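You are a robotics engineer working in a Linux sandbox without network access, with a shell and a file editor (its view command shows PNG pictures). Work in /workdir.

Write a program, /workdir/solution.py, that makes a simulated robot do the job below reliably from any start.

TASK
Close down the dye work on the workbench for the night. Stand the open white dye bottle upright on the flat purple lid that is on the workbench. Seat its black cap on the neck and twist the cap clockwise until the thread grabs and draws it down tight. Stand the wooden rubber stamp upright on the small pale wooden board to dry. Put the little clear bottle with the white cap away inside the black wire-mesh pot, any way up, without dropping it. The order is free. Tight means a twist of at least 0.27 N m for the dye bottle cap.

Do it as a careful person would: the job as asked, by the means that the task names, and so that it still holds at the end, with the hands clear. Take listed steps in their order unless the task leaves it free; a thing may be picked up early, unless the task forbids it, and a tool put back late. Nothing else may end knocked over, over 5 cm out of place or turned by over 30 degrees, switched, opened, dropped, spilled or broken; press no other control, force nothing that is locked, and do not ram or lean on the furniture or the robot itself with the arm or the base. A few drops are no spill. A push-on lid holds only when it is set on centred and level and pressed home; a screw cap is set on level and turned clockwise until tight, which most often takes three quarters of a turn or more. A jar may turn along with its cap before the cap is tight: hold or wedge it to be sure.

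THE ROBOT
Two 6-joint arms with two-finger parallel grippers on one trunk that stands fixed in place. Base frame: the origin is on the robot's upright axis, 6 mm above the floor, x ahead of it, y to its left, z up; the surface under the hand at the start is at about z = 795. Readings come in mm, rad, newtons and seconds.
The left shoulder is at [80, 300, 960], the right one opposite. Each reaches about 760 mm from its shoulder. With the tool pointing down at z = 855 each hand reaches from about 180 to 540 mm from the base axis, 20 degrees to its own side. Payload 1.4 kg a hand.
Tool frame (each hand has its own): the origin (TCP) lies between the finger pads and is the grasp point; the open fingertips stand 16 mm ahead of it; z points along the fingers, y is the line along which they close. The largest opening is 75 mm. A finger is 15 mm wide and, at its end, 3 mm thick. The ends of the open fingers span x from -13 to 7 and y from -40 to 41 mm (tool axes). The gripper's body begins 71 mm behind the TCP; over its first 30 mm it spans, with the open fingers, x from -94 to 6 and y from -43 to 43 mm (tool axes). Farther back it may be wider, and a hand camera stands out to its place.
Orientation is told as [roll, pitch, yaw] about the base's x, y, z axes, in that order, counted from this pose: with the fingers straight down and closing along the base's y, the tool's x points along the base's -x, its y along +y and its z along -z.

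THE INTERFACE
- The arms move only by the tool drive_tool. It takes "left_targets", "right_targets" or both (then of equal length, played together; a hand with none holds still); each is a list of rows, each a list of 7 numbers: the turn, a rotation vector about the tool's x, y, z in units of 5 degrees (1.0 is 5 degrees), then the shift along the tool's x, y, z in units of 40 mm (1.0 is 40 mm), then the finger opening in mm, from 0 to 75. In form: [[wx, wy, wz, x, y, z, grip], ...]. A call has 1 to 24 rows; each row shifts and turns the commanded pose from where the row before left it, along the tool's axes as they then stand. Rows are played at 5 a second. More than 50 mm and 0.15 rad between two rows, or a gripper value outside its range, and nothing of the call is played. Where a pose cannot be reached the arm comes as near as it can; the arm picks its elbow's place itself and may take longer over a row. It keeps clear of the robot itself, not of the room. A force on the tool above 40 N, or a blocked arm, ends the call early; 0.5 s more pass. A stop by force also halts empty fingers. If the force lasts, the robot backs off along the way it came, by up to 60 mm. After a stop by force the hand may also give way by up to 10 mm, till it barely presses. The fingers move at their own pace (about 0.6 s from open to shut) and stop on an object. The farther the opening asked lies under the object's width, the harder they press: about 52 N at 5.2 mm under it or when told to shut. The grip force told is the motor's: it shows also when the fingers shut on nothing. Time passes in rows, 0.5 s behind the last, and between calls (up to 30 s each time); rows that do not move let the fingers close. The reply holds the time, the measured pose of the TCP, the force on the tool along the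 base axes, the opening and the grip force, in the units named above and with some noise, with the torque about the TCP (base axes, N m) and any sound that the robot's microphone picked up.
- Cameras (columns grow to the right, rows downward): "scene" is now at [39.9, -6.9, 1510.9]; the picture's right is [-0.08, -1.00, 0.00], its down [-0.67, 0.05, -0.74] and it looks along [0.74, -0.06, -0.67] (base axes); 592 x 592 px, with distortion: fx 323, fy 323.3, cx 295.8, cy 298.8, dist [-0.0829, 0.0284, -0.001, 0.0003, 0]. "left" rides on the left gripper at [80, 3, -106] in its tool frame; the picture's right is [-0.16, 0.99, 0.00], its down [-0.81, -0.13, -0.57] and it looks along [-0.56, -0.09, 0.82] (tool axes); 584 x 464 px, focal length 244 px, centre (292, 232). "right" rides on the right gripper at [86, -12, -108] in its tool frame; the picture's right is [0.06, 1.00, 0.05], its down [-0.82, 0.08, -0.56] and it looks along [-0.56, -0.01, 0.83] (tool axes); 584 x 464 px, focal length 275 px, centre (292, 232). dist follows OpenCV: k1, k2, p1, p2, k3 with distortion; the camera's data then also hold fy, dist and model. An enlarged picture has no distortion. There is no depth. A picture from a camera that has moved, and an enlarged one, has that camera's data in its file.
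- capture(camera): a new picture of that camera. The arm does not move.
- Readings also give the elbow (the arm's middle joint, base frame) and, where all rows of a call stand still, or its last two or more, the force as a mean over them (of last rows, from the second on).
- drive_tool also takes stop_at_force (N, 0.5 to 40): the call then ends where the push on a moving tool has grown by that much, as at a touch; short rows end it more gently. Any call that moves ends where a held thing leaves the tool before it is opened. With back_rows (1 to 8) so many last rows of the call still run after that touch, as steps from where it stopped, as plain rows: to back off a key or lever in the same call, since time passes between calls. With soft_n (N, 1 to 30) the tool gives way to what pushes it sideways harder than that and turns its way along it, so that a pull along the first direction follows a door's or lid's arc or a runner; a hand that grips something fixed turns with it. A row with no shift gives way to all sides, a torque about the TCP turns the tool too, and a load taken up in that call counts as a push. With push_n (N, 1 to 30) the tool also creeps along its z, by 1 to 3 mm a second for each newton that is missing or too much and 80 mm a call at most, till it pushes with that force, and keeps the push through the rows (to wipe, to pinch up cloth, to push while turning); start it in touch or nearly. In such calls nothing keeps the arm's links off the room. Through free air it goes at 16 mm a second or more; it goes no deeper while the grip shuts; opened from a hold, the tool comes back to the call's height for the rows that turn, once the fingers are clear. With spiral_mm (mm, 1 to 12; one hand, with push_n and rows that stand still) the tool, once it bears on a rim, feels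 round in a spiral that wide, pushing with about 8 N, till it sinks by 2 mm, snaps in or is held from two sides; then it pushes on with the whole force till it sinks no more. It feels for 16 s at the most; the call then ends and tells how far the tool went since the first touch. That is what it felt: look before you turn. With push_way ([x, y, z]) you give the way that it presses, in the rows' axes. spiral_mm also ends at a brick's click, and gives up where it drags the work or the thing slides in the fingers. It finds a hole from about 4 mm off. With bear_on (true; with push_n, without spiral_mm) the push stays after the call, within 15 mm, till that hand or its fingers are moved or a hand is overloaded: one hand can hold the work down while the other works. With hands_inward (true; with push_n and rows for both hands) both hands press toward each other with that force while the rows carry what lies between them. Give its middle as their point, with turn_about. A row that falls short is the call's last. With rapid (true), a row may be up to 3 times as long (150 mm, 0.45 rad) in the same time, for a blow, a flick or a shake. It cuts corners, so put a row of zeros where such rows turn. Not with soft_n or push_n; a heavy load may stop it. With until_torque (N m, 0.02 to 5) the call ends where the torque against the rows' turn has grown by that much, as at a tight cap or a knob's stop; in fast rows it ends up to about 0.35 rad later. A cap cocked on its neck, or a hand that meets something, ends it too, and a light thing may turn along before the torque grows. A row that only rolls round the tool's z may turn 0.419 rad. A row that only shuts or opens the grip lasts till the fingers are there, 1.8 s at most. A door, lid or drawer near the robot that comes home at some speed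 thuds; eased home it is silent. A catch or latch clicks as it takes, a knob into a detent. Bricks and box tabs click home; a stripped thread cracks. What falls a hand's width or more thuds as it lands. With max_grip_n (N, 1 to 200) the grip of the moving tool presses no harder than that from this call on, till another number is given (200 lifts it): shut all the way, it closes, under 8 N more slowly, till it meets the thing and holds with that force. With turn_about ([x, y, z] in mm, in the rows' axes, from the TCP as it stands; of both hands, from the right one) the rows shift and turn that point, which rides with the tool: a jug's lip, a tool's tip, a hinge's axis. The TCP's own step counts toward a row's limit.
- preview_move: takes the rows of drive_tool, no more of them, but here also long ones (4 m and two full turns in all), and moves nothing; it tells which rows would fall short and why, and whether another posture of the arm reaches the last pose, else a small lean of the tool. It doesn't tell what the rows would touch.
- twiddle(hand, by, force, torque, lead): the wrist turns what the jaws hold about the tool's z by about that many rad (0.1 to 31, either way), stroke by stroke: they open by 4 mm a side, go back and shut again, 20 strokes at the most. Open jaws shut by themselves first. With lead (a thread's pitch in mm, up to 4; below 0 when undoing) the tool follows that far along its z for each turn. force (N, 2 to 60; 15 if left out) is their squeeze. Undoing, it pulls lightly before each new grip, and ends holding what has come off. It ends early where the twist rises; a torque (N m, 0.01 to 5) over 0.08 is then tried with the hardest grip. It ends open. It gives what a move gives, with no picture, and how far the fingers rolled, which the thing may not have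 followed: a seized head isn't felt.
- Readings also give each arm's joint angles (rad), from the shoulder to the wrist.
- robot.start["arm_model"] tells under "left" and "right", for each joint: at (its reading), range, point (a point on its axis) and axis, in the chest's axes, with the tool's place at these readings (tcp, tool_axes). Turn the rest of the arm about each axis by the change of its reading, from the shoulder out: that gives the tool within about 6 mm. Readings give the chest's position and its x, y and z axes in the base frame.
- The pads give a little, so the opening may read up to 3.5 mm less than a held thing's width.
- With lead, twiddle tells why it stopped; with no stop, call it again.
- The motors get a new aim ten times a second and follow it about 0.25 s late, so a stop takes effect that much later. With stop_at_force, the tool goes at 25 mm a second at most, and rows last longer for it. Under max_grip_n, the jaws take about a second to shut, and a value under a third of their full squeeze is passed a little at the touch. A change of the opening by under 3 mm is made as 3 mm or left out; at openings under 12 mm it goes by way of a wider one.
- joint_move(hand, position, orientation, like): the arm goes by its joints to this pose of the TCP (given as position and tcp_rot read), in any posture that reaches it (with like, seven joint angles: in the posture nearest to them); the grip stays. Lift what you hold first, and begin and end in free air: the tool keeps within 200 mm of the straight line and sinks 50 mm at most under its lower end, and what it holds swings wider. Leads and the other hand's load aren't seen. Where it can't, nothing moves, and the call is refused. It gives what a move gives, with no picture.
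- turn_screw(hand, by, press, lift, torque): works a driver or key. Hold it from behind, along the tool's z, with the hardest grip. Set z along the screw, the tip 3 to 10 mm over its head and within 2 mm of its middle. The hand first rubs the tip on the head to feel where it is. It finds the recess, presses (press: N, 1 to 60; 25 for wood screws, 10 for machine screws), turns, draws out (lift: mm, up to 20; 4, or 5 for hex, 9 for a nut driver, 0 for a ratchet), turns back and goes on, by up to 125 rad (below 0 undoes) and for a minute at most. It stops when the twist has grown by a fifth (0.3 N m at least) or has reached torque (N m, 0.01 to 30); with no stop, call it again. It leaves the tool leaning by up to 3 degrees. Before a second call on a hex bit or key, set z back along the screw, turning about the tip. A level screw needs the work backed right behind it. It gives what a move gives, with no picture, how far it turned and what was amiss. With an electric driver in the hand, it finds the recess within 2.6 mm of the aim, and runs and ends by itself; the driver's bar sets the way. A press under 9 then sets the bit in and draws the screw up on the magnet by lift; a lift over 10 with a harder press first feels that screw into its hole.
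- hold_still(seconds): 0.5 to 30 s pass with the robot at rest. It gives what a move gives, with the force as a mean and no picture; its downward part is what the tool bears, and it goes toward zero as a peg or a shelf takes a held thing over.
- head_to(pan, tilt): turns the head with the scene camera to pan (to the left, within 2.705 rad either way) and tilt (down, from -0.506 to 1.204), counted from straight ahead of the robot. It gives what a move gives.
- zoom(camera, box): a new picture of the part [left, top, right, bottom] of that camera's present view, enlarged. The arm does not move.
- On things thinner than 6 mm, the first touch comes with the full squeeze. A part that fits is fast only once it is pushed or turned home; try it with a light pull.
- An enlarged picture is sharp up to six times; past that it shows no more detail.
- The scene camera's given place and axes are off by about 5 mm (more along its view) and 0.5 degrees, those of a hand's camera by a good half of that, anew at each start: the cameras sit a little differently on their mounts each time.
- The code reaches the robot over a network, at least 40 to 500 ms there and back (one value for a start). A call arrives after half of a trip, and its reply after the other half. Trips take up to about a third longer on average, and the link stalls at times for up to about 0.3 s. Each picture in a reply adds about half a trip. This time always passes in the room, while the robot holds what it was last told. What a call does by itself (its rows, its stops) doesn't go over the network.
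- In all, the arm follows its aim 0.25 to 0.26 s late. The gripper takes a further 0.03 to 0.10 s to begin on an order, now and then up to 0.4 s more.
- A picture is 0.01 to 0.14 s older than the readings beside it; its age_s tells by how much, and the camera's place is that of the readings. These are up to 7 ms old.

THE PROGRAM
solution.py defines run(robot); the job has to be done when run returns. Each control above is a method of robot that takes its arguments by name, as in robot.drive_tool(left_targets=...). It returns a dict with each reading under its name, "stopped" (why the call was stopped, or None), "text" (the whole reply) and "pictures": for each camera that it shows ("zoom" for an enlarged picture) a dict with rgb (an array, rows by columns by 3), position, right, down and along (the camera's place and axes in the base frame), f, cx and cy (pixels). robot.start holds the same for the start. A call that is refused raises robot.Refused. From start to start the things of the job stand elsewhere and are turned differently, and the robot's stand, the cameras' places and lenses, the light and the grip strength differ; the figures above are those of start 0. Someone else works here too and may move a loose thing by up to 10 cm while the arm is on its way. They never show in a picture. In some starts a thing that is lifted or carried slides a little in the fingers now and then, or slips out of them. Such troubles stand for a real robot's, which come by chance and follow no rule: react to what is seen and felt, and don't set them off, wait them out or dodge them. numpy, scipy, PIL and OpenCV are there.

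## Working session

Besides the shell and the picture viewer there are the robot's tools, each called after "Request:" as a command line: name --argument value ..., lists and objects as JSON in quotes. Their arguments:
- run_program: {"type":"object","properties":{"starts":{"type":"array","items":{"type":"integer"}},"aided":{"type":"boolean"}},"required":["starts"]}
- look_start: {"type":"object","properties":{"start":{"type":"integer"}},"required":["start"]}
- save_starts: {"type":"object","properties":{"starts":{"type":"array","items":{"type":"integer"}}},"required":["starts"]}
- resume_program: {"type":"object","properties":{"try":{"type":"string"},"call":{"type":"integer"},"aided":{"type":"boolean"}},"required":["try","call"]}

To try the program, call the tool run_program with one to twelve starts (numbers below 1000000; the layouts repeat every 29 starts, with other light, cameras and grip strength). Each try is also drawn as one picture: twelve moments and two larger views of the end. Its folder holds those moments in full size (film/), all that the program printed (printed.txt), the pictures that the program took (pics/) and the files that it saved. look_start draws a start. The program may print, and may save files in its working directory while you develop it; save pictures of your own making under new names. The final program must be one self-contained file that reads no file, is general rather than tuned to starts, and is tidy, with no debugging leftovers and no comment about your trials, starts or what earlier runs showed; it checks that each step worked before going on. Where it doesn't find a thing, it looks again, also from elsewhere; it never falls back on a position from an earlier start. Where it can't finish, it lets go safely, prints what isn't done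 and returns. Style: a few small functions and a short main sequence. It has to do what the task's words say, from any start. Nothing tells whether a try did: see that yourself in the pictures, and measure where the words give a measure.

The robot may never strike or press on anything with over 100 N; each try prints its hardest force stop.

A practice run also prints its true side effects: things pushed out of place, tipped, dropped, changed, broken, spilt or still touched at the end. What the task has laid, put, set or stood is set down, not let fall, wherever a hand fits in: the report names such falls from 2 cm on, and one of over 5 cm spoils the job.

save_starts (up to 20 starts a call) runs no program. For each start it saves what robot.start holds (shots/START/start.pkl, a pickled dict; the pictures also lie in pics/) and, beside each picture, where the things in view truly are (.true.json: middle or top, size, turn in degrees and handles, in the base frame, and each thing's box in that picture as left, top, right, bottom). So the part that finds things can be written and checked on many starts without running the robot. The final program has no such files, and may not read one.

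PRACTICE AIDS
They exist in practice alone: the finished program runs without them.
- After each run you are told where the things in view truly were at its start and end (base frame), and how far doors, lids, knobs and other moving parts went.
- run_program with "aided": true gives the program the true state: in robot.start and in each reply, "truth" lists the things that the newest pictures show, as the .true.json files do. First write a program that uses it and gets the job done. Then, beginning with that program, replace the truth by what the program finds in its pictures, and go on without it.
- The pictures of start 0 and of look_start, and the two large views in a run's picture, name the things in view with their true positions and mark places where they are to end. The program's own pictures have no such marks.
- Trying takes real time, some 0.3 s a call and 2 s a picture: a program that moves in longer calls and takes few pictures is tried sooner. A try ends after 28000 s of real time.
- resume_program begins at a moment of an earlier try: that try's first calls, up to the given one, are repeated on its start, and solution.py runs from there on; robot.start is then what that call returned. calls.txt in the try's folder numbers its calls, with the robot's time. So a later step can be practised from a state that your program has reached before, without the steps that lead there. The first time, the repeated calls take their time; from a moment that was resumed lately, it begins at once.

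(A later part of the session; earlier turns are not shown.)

View /tmp/m.png

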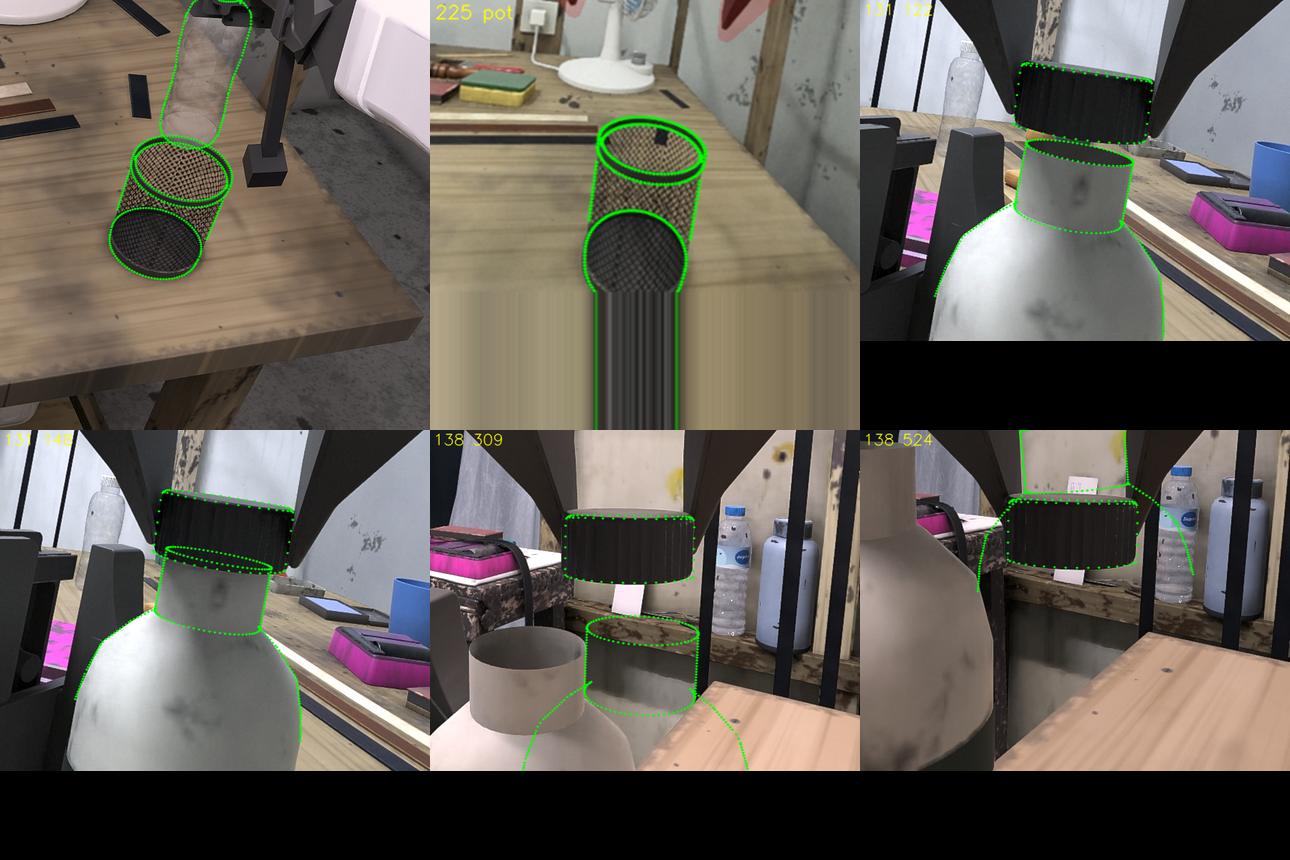

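```bash
cd /workdir/dev; ls; wc -l p*.py job.py; cat p8_steps.py
```

```text
build.py
cache.pkl
data.py
dbg.py
devlog.py
ed.py
exp1.py
exp2.py
exp3.py
exp4.py
exp5.py
exp6.py
exp7.py
fuzz.py
job.py
kept.py
kin.py
lg
lib0.py
mkcache.py
mont.py
p1_geometry.py
p2_shapes.py
p3_view.py
p4_survey.py
p5_hand.py
p6_bench.py
p7_plan.py
p8_steps.py
sim.py
simrep.py
t1.py
t10.py
t11.py
t12.py
t13.py
t14.py
t15.py
t16.py
t17.py
t18.py
t19.py
t2.py
t20.py
t21.py
t22.py
t23.py
t24.py
t25.py
t26.py
t3.py
t4.py
t5.py
t6.py
t7.py
t8.py
t9.py
   54 p1_geometry.py
   76 p2_shapes.py
   89 p3_view.py
   78 p4_survey.py
  215 p5_hand.py
  122 p6_bench.py
  140 p7_plan.py
  295 p8_steps.py
   64 job.py
 1133 total
from p7_plan import *  #dev


# ------------------------------------------------------------------- looking

MOUTH = KINDS["dye"].height * UP


def calibrate(bench, hand):
    """Finds how the hand truly lies from all the things in its camera's view. Returns whether they were seen."""
    hand.shift = np.zeros(3)
    view = hand.view()
    points, across = (part[::5] for part in view.outlines(bench.things))
    turns = rad(grid(np.arange(-10, 10, 0.5), np.arange(-8, 8, 0.5), np.arange(-7.5, 8, 1.5))) @ view.axes
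    turned = (points - view.eye) @ Rotation.from_rotvec(-turns).as_matrix() + view.eye
    strength = view.edge_strength(view.pixels(turned), across)
    seen = about(view.eye, turns[np.sum(strength / (strength + 0.03), 1).argmax()])
    for reaches in ((8, 8, 6, 6, 4, 4, 3, 3), (3, 2, 2, 1.5, 1.5, 1.2, 1.2)):
        seen = view.fit(bench.displaced(seen), hand.at[:3, 3], np.repeat([0.05, 8], 3), reaches) @ seen
    match = view.match(bench.displaced(seen), STILL)[0]
    if match > 0.4:
        hand.correct(seen)
    log('cal', hand.side, match, np.degrees(turn_of(hand.twist)), hand.shift)  #dev
    return match > 0.4


def overview(bench, hand):
    """Looks over the bench with a hand's camera, to calibrate the hand and to find any thing the head missed."""
    if not bench.things:
        raise Setback("none of the things is to be seen")
    middle = np.mean([at[:3, 3] for at in bench.things.values()], 0) - hand.base
    swing = np.clip(bearing(middle), *sorted([hand.rest[3], -2 * hand.rest[3]]))
    for nearer, height in ((0, 240), (50, 290)):
        place = (np.clip(norm(middle) - 380, 320, 450) + nearer) * heading(swing)
        above = (bench.level + height - hand.base[2]) * UP
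        travel(bench, hand, stance(hand.base + place + above, bearing(middle - place), rad(35)))
        if calibrate(bench, hand):
            for name in bench.missing():
                view = hand.view()
                bench.find(view, colours(view), name, doubt=1.22)
            if not bench.missing():
                return


def spot(view, name, at, span=24, tilt=0.03):
    """The match and the pose of a thing that the view shows near the given pose."""
    rough = view.reduced(max(view.focal / norm(skin(name, at).mean(0) - view.eye) / 1.3, 1))
    steps = np.arange(-span, span + 0.1, 1.5)
    shifts = grid(steps, steps, np.linspace(-span, span, 7)) @ view.axes
    at = pose(shifts[np.argmax(rough.match({name: at}, shifts) - norm(shifts, axis=1) / 500)]) @ at
    for each in (rough, view):
        at = each.fit({name: at}, skin(name, at).mean(0), np.array([tilt, tilt, 0.03, 5, 5, 5])) @ at
    return view.match({name: at}, STILL)[0], at


def sight(bench, hand, name, limit):
    """Checks that a thing is within so many mm of its place, and takes the hand's bearings from it."""
    expected, middle = bench.things[name], UP * KINDS[name].height * 0.8
    view = hand.view(moved(expected, middle) if name in ("cap", "clear") else None)
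    match, at = spot(view, name, expected, 0.75 * limit)
    miss = moved(at, middle) - moved(expected, middle)
    log('sight', name, match, miss, 'shift', hand.shift - miss); keep(view, name, at, expected)  #dev
    if match < min(SURE[name], 0.5) or norm(miss) > limit:
        raise Setback(f"the {name} is no longer where it was")
    hand.correct(pose(miss))


def displacement(view, name, expected):
    """How far beside its expected pose the head camera sees a thing; None where it is hidden."""
    shown = view.sample(view.open, view.pixels(outline(name, expected, view.eye)[0])[None]).mean()
    match, at = spot(view, name, expected, tilt=0.05)
    log('displ', name, shown, match, view.on_level(view.pixels(at[:3, 3]), expected[2, 3]) - expected[:3, 3]); keep(view, name, at, expected)  #dev
    if shown < 0.35:
        return None
    if match < 0.25:
        raise Setback(f"the {name} is not where it should be")
    return view.on_level(view.pixels(at[:3, 3]), expected[2, 3]) - expected[:3, 3]


def aim_at(bench, hand, name, onto):
    """The shift that centres the held thing over its goal, as the head camera sees the two."""
    view = bench.close_up(onto)
    *arm, load = hand.bulk()
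    for part in arm:
        view.hide(part)
    held = displacement(view, name, hand.at @ hand.load[name]) if onto == "pot" else None
    view.hide(load)
    goal = displacement(view, onto, bench.things[onto])
    if goal is not None and norm(goal) > 8:
        raise Setback(f"the {onto} is no longer where it was")
    return np.zeros(3) if held is None else -held


def cap_offset(bench, hand):
    """How far the held cap's rim is from the dye bottle's mouth. The hand takes its bearings from the bottle."""
    cap = hand.at @ hand.load["cap"]
    view = hand.view(close_to=cap[:3, 3] - 10 * UP)
    cap_match, cap = spot(view, "cap", cap, 12, 0.04)
    cap[:3, 3] += hand.at[:3, 1] * (hand.midline(view) - (inv(hand.at) @ cap)[1, 3])
    keep(view, 'cap', cap, cap)  #dev
    view.hide(skin("cap", cap))
    neck_match, neck = spot(view, "neck", bench.things["dye"], 18)
    keep(view, 'neck', neck, bench.things["dye"]); T = _SPY[0].truth  #dev
    log('OFFSET', cap_match, neck_match, cap[:3, 3] - moved(neck, MOUTH), 'true', 'cap' in T and np.subtract(T['cap']['centre'], T['dye']['centre']) - 78.5 * UP, 'yaw', np.degrees(hand.now[3]), 'corr', moved(neck, MOUTH) - moved(bench.things["dye"], MOUTH))  #dev
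    if min(cap_match, neck_match) < 0.3:
        raise Setback("the cap or the dye bottle is not where it should be")
    hand.load["cap"] = inv(hand.at) @ cap
    hand.correct(pose(moved(neck, MOUTH) - bench.place("dye") - MOUTH))
    return cap[:3, 3] - moved(neck, MOUTH)


# ------------------------------------------------------------- moving things

def holds(hand, name):
    return abs(hand.told("opening") + 1.5 - GRIPS[name].width) < 5


def shut_on(hand, name, force):
    hand.jaws(0, force)
    if not holds(hand, name):
        raise Setback(f"the fingers missed the {name}")


def take_hold(bench, hand, name, grasp):
    """Closes in on a thing by sight and grips it."""
    hand.grip = min(GRIPS[name].width + 32, OPEN)
    travel(bench, hand, backed(grasp, HOVER), within=10)
    sight(bench, hand, name, 36)
    hand.go(backed(grasp, 45), pace=0.5, within=4)
    sight(bench, hand, name, 12)
    hand.go(grasp, pace=0.4, within=2.5)
    shut_on(hand, name, GRIPS[name].force)
    hand.load, hand.taken_at = {name: inv(hand.at) @ bench.things.pop(name)}, grasp


def pick(bench, hand, name, grasp):
    take_hold(bench, hand, name, grasp)
    hand.go(raised(grasp, 15), pace=0.3)
    hand.go(raised(grasp, 30), pace=0.3, within=6)


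def lower(hand, goal, step=4):
    """Goes down over the goal in small steps till what the hand holds rests on something."""
    for _ in range(80):
        height = hand.now[2]
        hand.go(raised(goal, height - min(step, 16 + hand.lead[2]) - goal[2]))
        if height < goal[2] - 30 or hand.lead[2] < -12 and height - hand.now[2] < 0.3 * step:
            break


def let_go(bench, hand):
    """Opens the fingers and draws them back."""
    hand.relax()
    hand.jaws(min(hand.told("opening") + 32, OPEN))
    bench.things.update({name: hand.at @ at for name, at in hand.load.items()})
    hand.load = {}
    way = [backed(hand.now, by) for by in range(0, HOVER + 1, 10)]
    room = hand.joint_room(way)
    hand.go(way[np.flatnonzero(room >= min(room[0], 8))[-1]], pace=0.4)


def shift_at(bench, hand, name, release):
    """How far the hand lies from its reading over a thing, which it goes to look at."""
    travel(bench, hand, backed(stance(release[:3], release[3], min(release[4], rad(50))), HOVER), within=10)
    sight(bench, hand, name, 36)
    return hand.shift


def carry_out(bench, plan, name, onto=None):
    """Picks a thing up and sets it down as planned."""
    log('PLAN', name, onto, plan.cost, plan.hand.side, plan.grasp[:3], np.degrees(plan.grasp[3:]), plan.release[:3], np.degrees(plan.release[3:]))  #dev
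    cost, hand, grasp, release = plan
    if cost > HOPELESS:
        raise Setback(f"no hand can move the {name} safely")
    shift, above = (shift_at(bench, hand, onto, release), 125) if onto == "pot" else (None, 35)
    pick(bench, hand, name, grasp)
    travel(bench, hand, raised(release, above), within=5)
    if not holds(hand, name):
        raise Setback(f"the {name} has slipped")
    if onto:
        hand.shift = hand.shift if shift is None else shift
        release = release + stance(aim_at(bench, hand, name, onto))
        hand.go(raised(release, above - 5), within=4)
    lower(hand, release)
    log('lowered', hand.now[2] - release[2])  #dev
    if abs(hand.now[2] - release[2]) > 22:
        raise Setback(f"the {name} does not come to rest at the right height")
    let_go(bench, hand)


def bring(bench, hands, name):
    """Stands a thing on or in its goal; if neither arm reaches both, at a place between the arms for now."""
    onto, height, _ = GOALS[name]
    plan, relay = best_transfer(bench, hands, name, bench.place(onto) + height * UP, onto), relay_spot(bench, hands, name)
    if plan.cost < AWKWARD or norm(relay - bench.place(name)) < 40:
        carry_out(bench, plan, name, onto)
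    else:
        carry_out(bench, best_transfer(bench, hands, name, relay), name)


# ------------------------------------------------------------------- capping

def hold_bottle(bench, hand):
    hold = hold_stance(hand, bench.place("dye"))
    hand.grip = OPEN
    travel(bench, hand, backed(hold, HOVER) + stance(70 * UP, 0, rad(-28)), within=10)
    sight(bench, hand, "dye", 30)
    travel(bench, hand, backed(hold, 60), but=["dye"], within=4)
    sight(bench, hand, "dye", 20)
    hand.go(backed(hold, 50), within=3)
    hand.go(hold, pace=0.4, within=3)
    shut_on(hand, "dye", 200)


def seat_cap(bench, hand):
    """Centres the cap over the neck by sight and lowers it, feeling to and fro, till it sits on the thread."""
    for attempt in range(18):
        offset = cap_offset(bench, hand)
        if offset[2] < -6 and norm(offset[:2]) < 7:
            bench.things["cap"] = pose(moved(hand.at, hand.load.pop("cap")[:3, 3]))
            return
        centred = hand.now - stance(offset + attempt / 4 * np.sin(attempt) * heading(hand.now[3]))
        if norm(offset[:2]) > 7 or offset[2] > 12:
            hand.go(raised(centred, 6), within=2)
        else:
            lower(hand, centred, step=2.5)
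    raise Setback("the cap does not go onto the neck")


def turn_cap(hand, centre, angle, rows, **options):
    """Turns clockwise about the upright through the centre. Returns why the arm stopped short, if it did."""
    turns = np.linspace(0, -angle, rows + 1)[1:]
    return hand.play([about(centre - hand.shift, turn * UP) @ hand.aim for turn in turns], **options)


def tighten(bench, hand, holder):
    """Turns the cap stroke by stroke till both arms feel well over the twist that is asked for."""
    start = hand.now
    for _ in range(10):
        centre = hand.now[:3] + GRIPS["cap"].short * heading(hand.now[3])
        if turn_cap(hand, centre, STROKE, 16, until_torque=0.5):
            turn_cap(hand, centre, rad(9), 8)
            log('TORQUE', hand.told("torque").tolist(), hand.reply[f"{holder.side}_torque"], holder.told("torque").tolist())  #dev
            if hand.told("torque")[2] > 0.5 and hand.reply[f"{holder.side}_torque"][2] < -0.2:
                return
        hand.relax()
        hand.jaws(60)
        hand.go(start, within=2.5)
        sight(bench, hand, "cap", 15)
        hand.go(start, within=2)
        shut_on(hand, "cap", 42)
        hand.play([pose(-8 * UP) @ hand.aim])
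    raise Setback("the cap does not get tight")


def make_room(bench, hands):
    """Moves the cap or the dye bottle if that is needed for both hands to get at them. Returns whether it was."""
    place, cost = work_spot(bench, *hands)
    if cost > 2 * AWKWARD and not bench.capped:
        aside = relay_spot(bench.imagined("dye", place), hands, "cap")
        plan = best_transfer(bench, hands, "cap", aside)
        if plan.cost + work_spot(bench.imagined("cap", aside), *hands)[1] < cost / 2:
            carry_out(bench, plan, "cap")
            return True
    if cost > HOPELESS:
        raise Setback("the hands can't get at the cap and the dye bottle safely")
    if norm(place - bench.place("dye")) > 0:
        carry_out(bench, best_transfer(bench, hands, "dye", place), "dye")
        return True
    return False


def close_dye(bench, hands):
    """Screws the cap on with the right hand while the left one holds the bottle, once there is room for that."""
    if make_room(bench, hands):
        return
    left, right = hands
    _, grasp = plan_capping(bench, left, right, bench.place("dye"))
    log('PLAN cap', _, grasp[:3], np.degrees(grasp[3:]))  #dev
    if bench.capped:
        hold_bottle(bench, left)
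        bench.things["cap"] = pose(bench.place("dye") + GOALS["cap"].height * UP)
        take_hold(bench, right, "cap", grasp)
    else:
        pick(bench, right, "cap", grasp)
        over = stroke_stances(left, bench.place("dye"), grasp[4], 177)[0]
        travel(bench, right, raised(over, 10), within=6)
        hold_bottle(bench, left)
        right.go(over, within=3)
    checkpoint('over', bench, *hands)  #dev
    seat_cap(bench, right)
    tighten(bench, right, left)
    bench.tight = True
    let_go(bench, right)
    let_go(bench, left)
```

```bash
cd /workdir/dev; cat job.py p7_plan.py p6_bench.py
```

```text
# ----------------------------------------------------------------------- job

def free_hand(bench, hand):
    """After a setback: sets the load down where it came from, lets go and draws back."""
    if any(holds(hand, name) for name in hand.load):
        with suppress(Setback):
            hand.go(raised(hand.now, 25), pace=0.3, within=6)
        with suppress(Setback):
            travel(bench, hand, raised(hand.taken_at, 35), within=5)
    with suppress(Setback):
        if hand.load and hand.told("opening") > 10:
            lower(hand, raised(hand.now, -200))
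    with suppress(Setback):
        if norm(hand.now - hand.rest) > 60:
            let_go(bench, hand)


def park(bench, hand):
    if norm(hand.now - hand.rest) > 60:
        with suppress(Setback):
            travel(bench, hand, hand.rest)
        hand.go_home()


def undone(bench):
    return [name for name in GOALS if not (bench.tight if name == "cap" else bench.in_place(name))]


def run(robot):
    robot = Spy(robot)  #dev
    bench, hands = Bench(robot), [Hand(robot, side) for side in ("left", "right")]
    for hand in hands:
        hand.move(raised(hand.now, 90), hand.rest)
    work(bench, hands)


def work(bench, hands, unsure=True):
    tries = Counter()
    while True:
        bench.survey()
        ready = [name for name in undone(bench) if tries[name] < 8 and (name != "dye" or bench.tight)]
        if not ready:
            break
        name = min(ready, key=lambda each: tries[each] // 3)
        tries[name] += 1
        checkpoint(f'{name}{tries[name]}', bench, *hands)  #dev
        try:
            for hand in hands if unsure else ():
                overview(bench, hand)
                park(bench, hand)
            close_dye(bench, hands) if name == "cap" else bring(bench, hands, name)
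            unsure = False
        except Setback as setback:
            log('SETBACK', setback); [bench.robot.capture(camera=c) for c in ('left', 'right', 'scene')]  #dev
            print(f"Setback: {setback}")
            unsure = True
        for hand in sorted(hands, key=lambda each: len(each.load)):
            if unsure:
                free_hand(bench, hand)
            park(bench, hand)
    for name in undone(bench):
        print(f"Not done: the {name} on the {GOALS[name].onto}")
from p6_bench import *  #dev


# ------------------------------------------------------------------ planning

# Where a thing is gripped (height, and how far short of its axis), its width there, the force and the leans that suit.
Grip = namedtuple("Grip", "height short width force leans")
GRIPS = {"dye": Grip(85, 0, 56, 35, (44, 71)), "clear": Grip(145, 0, 28, 20, (32, 77)),
         "stamp": Grip(62, 0, 31, 25, (32, 72)), "cap": Grip(17, 4, 32, 30, (38, 54))}
HOVER = 90
AWKWARD, HOPELESS = 30, 500


def strain(bench, hand, stances, but=()):
    """For each stance, a cost that soars as the hand nears a thing, the bench or the end of its reach."""
    poses, fingers = poses_of(stances), np.vstack(hand.fingers())
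    points = np.vstack([fingers, hand.body()]) @ poses[:, :3, :3].transpose(0, 2, 1) + poses[:, None, :3, 3]
    gaps = [bench.gap_to_things(points, but).min(1) - 25, 2 * (hand.joint_room(stances) - 12),
            bench.gap_to_top(points[:, len(fingers):]).min(1) - (30 if hand.load else 12)]
    return np.exp(np.minimum(np.array(gaps) / -6, 30)).sum(0)


def plan_route(bench, hand, goal, but):
    """The corners of a short route that keeps clear of the things, and a load low over the bench."""
    def drawn_in(end, radius):
        out = (end[:3] - hand.base) * [1, 1, 0]
        return end - stance(unit(out) * max(norm(out) - radius, 0))

    def rated(route):
        way = hand.path([start, *route], 0.7)
        costs = strain(bench, hand, way, but) + 0.2
        for at in hand.load.values():
            feet = (poses_of(way) @ at)[:, :3, 3]
            costs += (feet[:, 2] - bench.level) / 50 + np.clip(35 - bench.depth(feet), 0, 60) / 10
        return costs.sum(), route

    start, routes = hand.now, [[goal]]
    for lift, radius in grid([0, 40, 80, 130, 180], [800, 600, 500, 400, 300]):
        tops = [raised(end, max(start[2], goal[2]) + lift - end[2]) for end in (start, goal)]
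        inner = [drawn_in(top, radius) for top in tops]
        routes += [[*inner, goal], [tops[0], *inner, goal], [*inner, tops[1], goal]]
    cost, route = min(map(rated, routes), key=lambda each: each[0])
    chance = np.random.default_rng(0)
    for _ in range(300 if cost > 12 else 0):
        corners = np.array(route if len(route) > 1 else np.linspace(start, goal, 5)[1:])
        corners[chance.integers(len(corners) - 1)] += chance.normal(0, [70, 70, 50, 0.3, 0]) * chance.random()
        cost, route = min((cost, route), rated(corners), key=lambda each: each[0])
    log('travel', hand.side, cost, *[r[:3].round() for r in route])  #dev
    return route


def travel(bench, hand, goal, but=(), within=np.inf):
    """Goes to a stance; with a load slowly and in short legs, as the arm sags more the farther it reaches."""
    way = hand.path([hand.now, *plan_route(bench, hand, goal, but)], 0.5 if hand.load else 0.9)
    *legs, last = np.array_split(way, len(way) // 6 + 1 if hand.load else 1)
    for leg in legs:
        hand.go(*leg)
    hand.go(*last, within=within)


def stances_round(bench, hand, place, name, but):
    """The stances from which a thing at that place may be gripped, by lean and yaw, and their costs."""
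    grip = GRIPS[name]
    leans, turns = rad(np.arange(*grip.leans, 3)), rad(np.arange(-60, 61, 6))
    lean, turn = grid(leans, turns).T
    yaw = bearing(place - hand.base) + turn
    stances = np.column_stack([place + grip.height * UP - grip.short * heading(yaw), yaw, lean])
    passed = [raised(stances, 25), *(backed(stances, by) for by in np.linspace(0, HOVER, 4))]
    costs = np.max([strain(bench, hand, part, but) for part in passed], 0) + turn ** 2 + 2 * (lean - leans.mean()) ** 2
    return stances.reshape(len(leans), -1, 5), costs.reshape(len(leans), -1)


Plan = namedtuple("Plan", "cost hand grasp release")


def plan_transfer(bench, hand, name, place, onto):
    """The best stances for that hand to take the thing and to stand it at the place."""
    grasps, grasp_costs = stances_round(bench, hand, bench.place(name), name, [name])
    releases, release_costs = stances_round(bench, hand, place, name, [name, onto] if onto == "pot" else [name])
    if onto == "pot":
        above = raised(releases.reshape(-1, 5), KINDS[onto].height + 20)
        release_costs += strain(bench, hand, above).reshape(release_costs.shape)
    costs = grasp_costs[:, :, None] + release_costs[:, None]
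    if onto == "board":
        wanted = bearing(bench.things[onto][:3, 1]) - bearing(bench.things[name][:3, 0])
        costs += 1.5 * np.sin(releases[:, None, :, 3] - grasps[:, :, None, 3] - wanted) ** 2
    lean, first, second = np.unravel_index(costs.argmin(), costs.shape)
    return Plan(costs.min(), hand, grasps[lean, first], releases[lean, second])


def best_transfer(bench, hands, name, place, onto=None):
    return min((plan_transfer(bench, hand, name, place, onto) for hand in hands), key=lambda plan: plan.cost)


HOLD_HEIGHT, STROKE = 38, rad(66)


def hold_stance(hand, place):
    return stance(place + HOLD_HEIGHT * UP, bearing(place - hand.base), rad(90))


def stroke_stances(holder, place, lean, height=150):
    """The stances through which the cap on a bottle at that place is turned in one stroke."""
    yaws = bearing(place - holder.base) + rad(42) + np.linspace(STROKE, 0, 7)
    return np.array([stance(place + height * UP - GRIPS["cap"].short * heading(yaw), yaw, lean) for yaw in yaws])


def plan_capping(bench, left, right, place):
    """The cost of capping the dye bottle at that place, and the best stance to take the cap."""
    bench = bench.imagined("dye", place)
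    strokes = np.array([stroke_stances(left, place, lean) for lean in rad(np.arange(*GRIPS["cap"].leans, 3))])
    grasps, costs = (strokes[:, :1], 0) if bench.capped else stances_round(bench, right, bench.place("cap"), "cap", ["cap"])
    costs = costs + np.array([[strain(bench, right, raised(stroke, 35), ["dye"]).max()] for stroke in strokes])
    hold = hold_stance(left, place)
    costs += strain(bench, left, [hold, backed(hold, 60)], ["dye"]).sum()
    costs += np.exp((62 - bench.gap_to_things(place, ["dye"])) / 6) + np.exp((52 - bench.depth(place)) / 8)
    return costs.min(), grasps.reshape(-1, 5)[costs.argmin()]


def work_spot(bench, left, right):
    """A place by the front edge where one hand can hold the dye bottle low and the other turn the cap, and its cost."""
    def cost(place):
        return plan_capping(bench, left, right, place)[0] + norm(place - present) / 500

    present = bench.place("dye")
    places = bench.edge + grid([42, 56], np.arange(-1500, 1500, 20)) @ [bench.inward, np.cross(UP, bench.inward)]
    best = min(places[np.argsort(np.abs(norm(places - left.base, axis=1) - 690))[:30]], key=cost)
    log('spots', cost(best), best, cost(present), bench.depth(present))  #dev
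    if bench.depth(present) < 80 and cost(present) < min(3 * cost(best) + 20, HOPELESS):
        best = present
    return best, cost(best)


def relay_spot(bench, hands, name):
    """A free place that both hands reach with ease."""
    places = bench.places[::7]
    reach = np.max([norm(places - hand.base, axis=1) for hand in hands], 0)
    gaps = [bench.gap_to_things(places, [name]) - 50, bench.depth(places) - 50,
            *((bench.gap_beside(tall, places) - 80) / 2 for tall in bench.things.keys() & {"dye", "pot", "clear"} - {name})]
    return places[np.argmin(reach / 25 + np.exp(np.array(gaps) / -8).sum(0))]
from p5_hand import *  #dev


# --------------------------------------------------------------------- bench

# The match above which a thing counts as seen. Things come before those that may stand on them.
SURE = {"lid": 0.58, "board": 0.54, "pot": 0.52, "stamp": 0.42, "dye": 0.42, "clear": 0.33, "cap": 0.62}

# What each thing belongs on, how far above that one's foot, and how far off its middle it may be.
Goal = namedtuple("Goal", "onto height slack")
GOALS = {"stamp": Goal("board", 9, 16), "cap": Goal("dye", 131, 15), "dye": Goal("lid", 20, 20),
         "clear": Goal("pot", 4, 40)}


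class Bench:
    """The workbench and the poses of the things on it, as the head camera sees them."""

    def __init__(self, robot):
        self.robot, self.things, self.level = robot, {}, 795.0
        self.capped = self.tight = False
        self.focal = robot.start["pictures"]["scene"]["f"]
        robot.head_to(pan=float(robot.start["head pan, tilt"][0]), tilt=0.8)

    def zoom(self, column, row, half):
        box = np.clip([column - half, row - half, column + half, row + half], 0, 592).astype(int).tolist()
        return View(self.robot.zoom(camera="scene", box=box)["pictures"]["zoom"])

    def close_up(self, name):
        seen = self.head.axes @ (self.place(name) + KINDS[name].height / 2 * UP - self.head.eye)
        return self.zoom(*np.clip(296 + self.focal * seen[:2] / seen[2], 60, 532), 60)

    def survey(self):
        """Finds all things anew with the head camera."""
        half = min(0.3 * self.focal, 104)
        tiles = [self.zoom(296 + 1.8 * k * half, 296, half) for k in (0, -1, 1)]
        self.head, view = tiles[0], top_view(tiles, self.level)
        masks, before = colours(view), self.things
        self.things, self.capped = {}, self.tight
        if not before:
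            self.find_top(view, masks)
        for name in self.missing():
            self.find(view, masks, name, before.get(name))
        log('survey', self.capped, *[f'{n}{a[:3, 3] - self.level * UP}' for n, a in self.things.items()])  #dev

    def find_top(self, view, masks):
        """Finds the places on the bench within reach, its height and its front edge."""
        rim = wood_rim(masks["wood"])
        inside = cv2.fillConvexPoly(np.zeros_like(view.open), rim, 1)
        places = view.on_level(2.0 * np.argwhere(inside[::2, ::2])[:, ::-1], self.level)
        self.places = places[np.hypot(places[:, 0] - 60, np.abs(places[:, 1]) - 300) < 830]
        fits = {name: search(view, masks, name, self.places) for name in SURE}
        self.level = np.median([at[2, 3] for name, (match, at) in fits.items() if match > SURE[name]] or self.level)
        self.places[:, 2], corners = self.level, view.on_level(rim, self.level)
        sides = np.cross(np.roll(corners, -1, 0) - corners, UP)
        front = np.argmax(sides @ -view.axes[1])
        self.edge, self.inward = corners[front], unit(sides[front])
        log('level', self.level, self.edge, self.inward * 100)  #dev

    def find(self, view, masks, name, before=None, doubt=1.0):
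        """Seeks a thing on the free places. Where it stood before, it may be partly covered by now."""
        places = self.places.copy()
        places[:, 2] = self.ground(name, places)
        match, at = search(view, masks, name, places[self.gap_to_things(places, GOALS.get(name, ())[:1]) > 10])
        log('  find', name, match)  #dev
        if before is not None:
            near = before[:3, 3] + grid(np.arange(-20, 21, 2), np.arange(-20, 21, 2), [0])
            again = best_fit(view, name, near, [bearing(before[:3, 0])])
            log('  refind', name, again[0])  #dev
            if again[0] > match - 0.03:
                (match, at), doubt = again, 0.75
        if match > doubt * SURE[name]:
            middle = KINDS[name].height / 2 * UP
            at[:3, 3] = view.on_level(view.pixels(moved(at, middle)), self.ground(name, at[:3, 3]) + middle[2]) - middle
            self.things[name] = at
        if self.in_place("cap"):
            self.capped = True
            del self.things["cap"]

    def missing(self):
        return [name for name in SURE if name not in self.things and not (name == "cap" and self.capped)]

    def ground(self, name, places):
        """The height at which a thing would stand at each place."""
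        goal = GOALS.get(name)
        if not goal or goal.onto not in self.things:
            return self.level
        return np.where(self.gap_beside(goal.onto, places) < 0, self.place(goal.onto)[2] + goal.height, self.level)

    def place(self, name):
        if name not in self.things:
            raise Setback(f"the {name} is not to be seen")
        return self.things[name][:3, 3]

    def imagined(self, name, place):
        """The bench as it would be with a thing at another place."""
        bench = copy(self)
        bench.things = {**self.things, name: pose(place)}
        return bench

    def displaced(self, motion):
        return {name: motion @ at for name, at in self.things.items()}

    def in_place(self, name):
        onto, _, slack = GOALS[name]
        return {name, onto} <= self.things.keys() and norm((self.place(name) - self.place(onto))[:2]) < slack

    def depth(self, points):
        return (points - self.edge) @ self.inward

    def gap_to_top(self, points):
        return np.maximum(points[..., 2] - self.level, -self.depth(points))

    def gap_beside(self, name, points):
        beyond = np.abs(moved(inv(self.things[name]), points)[..., :2]) - KINDS[name].half_sides
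        return norm(np.maximum(beyond, 0), axis=-1) - KINDS[name].radius

    def gap_to_things(self, points, but):
        gap = np.full(points.shape[:-1], np.inf)
        for name in self.things.keys() - but:
            above = points[..., 2] - self.place(name)[2] - KINDS[name].height
            gap = np.minimum(gap, np.maximum(self.gap_beside(name, points), above))
        return gap
```

```bash
cd /workdir/dev; cat p5_hand.py p1_geometry.py; cat build.py ed.py; cat lg
```

```text
from p4_survey import *  #dev


# --------------------------------------------------------------------- hands
# A stance is [x, y, z, yaw, lean]: the fingers close level, head along yaw and lean out from straight down.

FINGERS_DOWN = np.diag([-1.0, 1.0, -1.0, 1.0])
OPEN = 75.0


class Setback(Exception):
    """A step did not go as it should."""


def stance(place, yaw=0.0, lean=0.0):
    return np.array([*place, yaw, lean], float)


def raised(stances, by):
    return stances + np.multiply.outer(by, stance(UP))


def backed(stances, by):
    """The stances drawn back along the fingers."""
    yaw, lean = stances[..., 3], stances[..., 4:]
    return np.concatenate([stances[..., :3] - by * (np.sin(lean) * heading(yaw) - np.cos(lean) * UP), stances[..., 3:]], -1)


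def poses_of(stances):
    stances = np.atleast_2d(stances)
    poses = np.tile(np.eye(4), (len(stances), 1, 1))
    poses[:, :3, :3] = Rotation.from_euler("ZY", stances[:, 3:] * [1, -1]).as_matrix()
    poses[:, :3, 3] = stances[:, :3]
    return poses @ FINGERS_DOWN


def finger(opening, side):
    """Points on the edges of a finger, in the tool's axes."""
    tip = np.array([[6, 0, 16], [6, 3, 16], [-9, 0, 16], [-9, 3, 16]])
    root = np.array([[6, 0, -64], [6, 26, -64], [-85, 0, -64], [-85, 26, -64]])
    return (np.linspace(tip, root, 5).reshape(-1, 3) + [0, opening / 2, 0]) * [1, side, 1]


PALM = grid(np.linspace(-94, 6, 5), np.linspace(-44, 44, 5), [-62, -97])
WRIST = np.vstack([grid([-15, -44], [-29, 0, 29], [-125, -155]), grid([0, -44], [-45, 0, 45], [-200, -240, -280])])


class Hand:
    """An arm with its gripper and camera. twist and shift take its read pose to its true one."""

    def __init__(self, robot, side):
        self.robot, self.side, self.reply = robot, side, robot.start
        axis, shoulder = np.array(robot.start["arm_model"][side]["point"][:2]) + robot.start["chest position"]
        self.base = np.array([*axis[:2], shoulder[2]])
        self.read = self.aim = self.reading()
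        self.twist, self.shift = np.eye(4), np.zeros(3)
        self.grip, self.load, self.taken_at = OPEN, {}, None
        self.mount = inv(self.read) @ self.camera_pose(robot.start["pictures"][side])
        self.focal = robot.start["pictures"][side]["f"]
        inward = -np.sign(self.base[1]) * rad(50)
        self.rest = stance(self.base + 270 * heading(inward) + 5 * UP, inward, rad(72))

    def told(self, what):
        return np.array(self.reply[f"{self.side}_{what}"])

    def reading(self):
        return pose(self.told("position"), Rotation.from_euler("xyz", self.told("tcp_rot")).as_rotvec()) @ FINGERS_DOWN

    @staticmethod
    def camera_pose(picture):
        return np.vstack([np.column_stack([picture[k] for k in ("right", "down", "along", "position")]), [0, 0, 0, 1]])

    @property
    def at(self):
        return pose(self.shift) @ self.read @ self.twist

    @property
    def now(self):
        ahead = np.cross(self.at[:3, 1], UP)
        return stance(self.at[:3, 3], bearing(ahead), np.arctan2(self.at[:3, 2] @ ahead, -self.at[2, 2]))

    @property
    def lead(self):
        return self.aim[:3, 3] - self.read[:3, 3]

    def correct(self, seen):
        """Takes note that the hand's camera saw the world displaced by that motion."""
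        true = inv(seen) @ self.at
        self.twist = pose(turn=turn_of(inv(self.read) @ true))
        self.shift = true[:3, 3] - self.read[:3, 3]

    def view(self, close_to=None):
        """A new picture of the hand's camera, with the gripper masked out: whole, or enlarged round a point."""
        if close_to is None:
            picture = self.robot.capture(camera=self.side)["pictures"][self.side]
        else:
            seen = moved(inv(self.at @ self.mount), close_to)
            middle = np.clip(self.focal * seen[:2] / seen[2], [-190, -150], [190, 150]) + [292, 232]
            box = (np.tile(middle, 2) + [-97, -77, 97, 77]).astype(int).tolist()
            picture = self.robot.zoom(camera=self.side, box=box)["pictures"]["zoom"]
        read = self.camera_pose(picture) @ inv(self.mount)
        self.read = pose(read[:3, 3], turn_of(read))
        view = View(dict(picture, **dict(zip(("right", "down", "along", "position"), (self.at @ self.mount)[:3].T))))
        for part in (*self.fingers(), PALM):
            view.hide(moved(self.at, part))
        return view

    def midline(self, view):
        """Where the view shows the middle between the dark fingers, along the tool's y."""
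        points = grid([6], np.arange(-200, 201) / 5, np.arange(-20, 14)).reshape(401, -1, 3)
        slope = np.gradient(view.sample(view.shade, view.pixels(moved(self.at, points))).mean(-1), axis=0)
        flanks = [np.clip(side * slope, 0, 0.1).T * (side * points[:, 0, 1] > 12) for side in (1, -1)]
        votes = sum(map(np.convolve, *flanks))[310:491]
        return (votes.argmax() - 90) / 10

    def fingers(self):
        return [finger(self.told("opening"), side) for side in (1, -1)]

    def body(self):
        """Points on the rest of the hand, its camera and its load, in the tool's axes."""
        camera = moved(self.mount, grid([-12, 12], [-12, 12], [-30, -5]))
        stalk = np.linspace(camera.mean(0), camera.mean(0) * [0, 0, 1], 5)
        return np.vstack([PALM, WRIST, camera, stalk, *(skin(*held)[::23] for held in self.load.items())])

    def bulk(self):
        """Sets of points that span the forearm, the hand and its load."""
        wrist = moved(self.at, np.vstack([PALM, WRIST[WRIST[:, 2] > -210]]))
        forearm = np.vstack([end + grid(*[[-30, 30]] * 3) for end in (self.told("elbow"), moved(self.at, [-44, 0, -170]))])
        fingers = moved(self.at, np.vstack(self.fingers()))
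        return [forearm, wrist, fingers, *(skin(name, self.at @ at) for name, at in self.load.items())]

    def joint_room(self, stances):
        """For each stance, roughly how many mm the arm has to spare before a joint's limit or the robot's body."""
        reads = pose(-self.shift - self.base) @ poses_of(stances) @ inv(self.twist)
        x, _, z, tcp = np.moveaxis(reads[:, :3], -1, 0)
        wrist = tcp - 44 * x - 166 * z
        out = unit(wrist * [1, 1, 0])
        across = np.cross(UP, out)
        pitch = np.arctan2(z[:, 2], np.sum(z * out, 1))
        far, high = np.sum(wrist * out, 1) - 20 - 74 * np.cos(pitch), wrist[:, 2] - 74 * np.sin(pitch)
        span = np.hypot(far, high)
        forearm = np.arctan2(high, far) - np.arccos(np.clip((252 ** 2 + span ** 2 - 264 ** 2) / (504 * span), -1, 1))
        roll = np.arccos(np.clip(np.sum(unit(np.cross(across, z)) * x, 1), -1, 1))
        angles = [1.53 - np.abs(forearm - pitch - 0.24), 1.4 - np.abs(np.arcsin(np.sum(z * across, 1))), 2.05 - roll]
        camera = (reads @ self.mount)[:, :3, 3] * [1, np.sign(self.base[1]), 1]
        to_body = [norm(camera[:, :2], axis=1) - 88, np.max(camera - [125, 155, -95], 1)]
        return np.min([516 - span, span - 60, *to_body, *(200 * angle for angle in angles)], 0)

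    def path(self, corners, pace=1.0):
        """Stances a row apart through the corners, on arcs round the arm's base."""
        polar = np.array([[np.hypot(*(s[:2] - self.base[:2])), bearing(s[:3] - self.base), *s[2:]] for s in corners])
        legs = []
        for a, b in zip(polar, polar[1:]):
            rows = max(norm((b - a)[:3] * [1, max(a[0], b[0]), 1]) / 36, norm((b - a)[3:]) / 0.11) / pace
            legs.append(np.linspace(a, b, int(rows) + 2)[1:])
        polar = np.vstack(legs)
        return np.column_stack([self.base[:2] + polar[:, :1] * heading(polar[:, 1])[:, :2], polar[:, 2:]])

    def play(self, aims, **options):
        """Commands the read poses one after the other. Returns why the arm stopped short, if it did."""
        for first in range(0, len(aims), 24):
            rows, lead = [], inv(self.read) @ self.aim
            for aim in aims[first:first + 24]:
                step, self.aim = inv(self.aim) @ aim, aim
                rows.append([*(turn_of(step) / rad(5)).tolist(), *(step[:3, 3] / 40).tolist(), float(self.grip)])
            try:
                self.reply = self.robot.drive_tool(**{f"{self.side}_targets": rows}, **options)
            except self.robot.Refused as refusal:
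                self.aim = self.read @ lead
                raise Setback(refusal) from refusal
            self.read = self.reading()
            if self.reply["stopped"]:
                self.aim = self.read
                return self.reply["stopped"]
            if "out of reach" in self.reply["text"]:
                self.aim = self.read @ lead
                return "out of reach" if norm((aims[-1] - self.aim)[:3, 3]) > 15 else None
        return None

    def move(self, *corners, pace=1.0, **options):
        """Goes through the stances, with the command as far ahead as load and friction hold it now."""
        lead = inv(self.twist) @ inv(self.read) @ self.aim
        stances = np.vstack([self.now, self.path([self.now, *corners], pace), corners[-1]])
        return self.play(pose(-self.shift) @ poses_of(stances) @ lead, **options)

    def go(self, *corners, pace=1.0, within=np.inf):
        """Goes through the stances and makes up for the joints' lag till it is within so many mm of the last."""
        for _ in range(8):
            stopped = self.move(*corners, pace=pace)
            if stopped:
                raise Setback(f"the {self.side} arm was stopped: {stopped}")
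            corners = corners[-1:]
            miss = inv(self.at) @ poses_of(corners)[0]
            log('   miss', self.at[:3, :3] @ miss[:3, 3], np.degrees(turn_of(miss)), 'lead', self.lead)  #dev
            if norm([*miss[:3, 3], *60 * turn_of(miss)]) < within or norm(self.lead) > (60 if self.load else 16):
                break

    def go_home(self):
        """Goes to the resting stance by the joints, in the posture that the arm had at first."""
        aim = poses_of(self.rest)[0]
        with suppress(self.robot.Refused):
            self.reply = self.robot.joint_move(hand=self.side, position=self.rest[:3].tolist(),
                                               orientation=[0.0, -float(self.rest[4]), float(self.rest[3])],
                                               like=list(self.robot.start[f"{self.side}_joint angles"]))
            self.read, self.aim = self.reading(), aim

    def relax(self):
        """Takes the command back to where the hand is, so that it presses on nothing."""
        lead = inv(self.read) @ self.aim
        shares = np.linspace(1, 0, int(max(norm(lead[:3, 3]) / 10, norm(turn_of(lead)) / 0.05)) + 2)[1:]
        self.play([self.read @ pose(lead[:3, 3] * share, turn_of(lead) * share) for share in shares])

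    def jaws(self, opening, force=200):
        self.grip = opening
        self.play([self.aim] * 4, max_grip_n=force)
from collections import Counter, namedtuple
from contextlib import suppress
from copy import copy

import cv2
import numpy as np
from scipy.spatial.transform import Rotation

rad = np.radians
UP = np.array([0.0, 0.0, 1.0])


# ------------------------------------------------------------------ geometry
# Poses are 4 x 4 matrices, lengths are mm and angles rad.

def pose(place=(0, 0, 0), turn=(0, 0, 0)):
    """The pose at a place, turned by a rotation vector."""
    result = np.eye(4)
    result[:3, :3] = Rotation.from_rotvec(turn).as_matrix()
    result[:3, 3] = place
    return result


def moved(by, points):
    return np.asarray(points, float) @ by[:3, :3].T + by[:3, 3]


def about(point, turn):
    """The motion that turns about a point."""
    return pose(point, turn) @ pose(-np.asarray(point, float))


def turn_of(motion):
    return Rotation.from_matrix(motion[:3, :3]).as_rotvec()


def unit(vectors):
    return vectors / (np.linalg.norm(vectors, axis=-1, keepdims=True) + 1e-9)


def heading(angle):
    return np.stack([np.cos(angle), np.sin(angle), np.zeros_like(angle)], -1)


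def bearing(vector):
    return np.arctan2(vector[1], vector[0])


def grid(*spans):
    return np.stack(np.meshgrid(*spans, indexing="ij"), -1).reshape(-1, len(spans))


inv = np.linalg.inv
norm = np.linalg.norm
import sys,re,glob,os
os.chdir('/workdir/dev')
final='--final' in sys.argv
files=sorted(glob.glob('p[0-9]_*.py'))+([] if final else ['devlog.py'])+[a for a in sys.argv[1:] if a!='--final']
out=''
for f in files:
    for l in open(f):
        if '#dev' in l and (final or l.startswith('from p')): continue
        out+=l
compile(out,'s','exec')
open('/workdir/solution.py','w').write(out)
def sub(f,a,b):
    s=open(f).read(); assert a in s,(f,a); open(f,'w').write(s.replace(a,b))
def between(f,a,b,new):
    s=open(f).read(); i=s.index(a); j=s.index(b,i+1) if b else len(s); open(f,'w').write(s[:i]+new+s[j:])
#!/bin/sh
grep -E "$2" /workdir/runs/$1/log.txt | sed 's/  */ /g; s/\[ /[/g; s/\.0\([],]\)/\1/g; s/,//g' | cut -c1-${3:-220}
```

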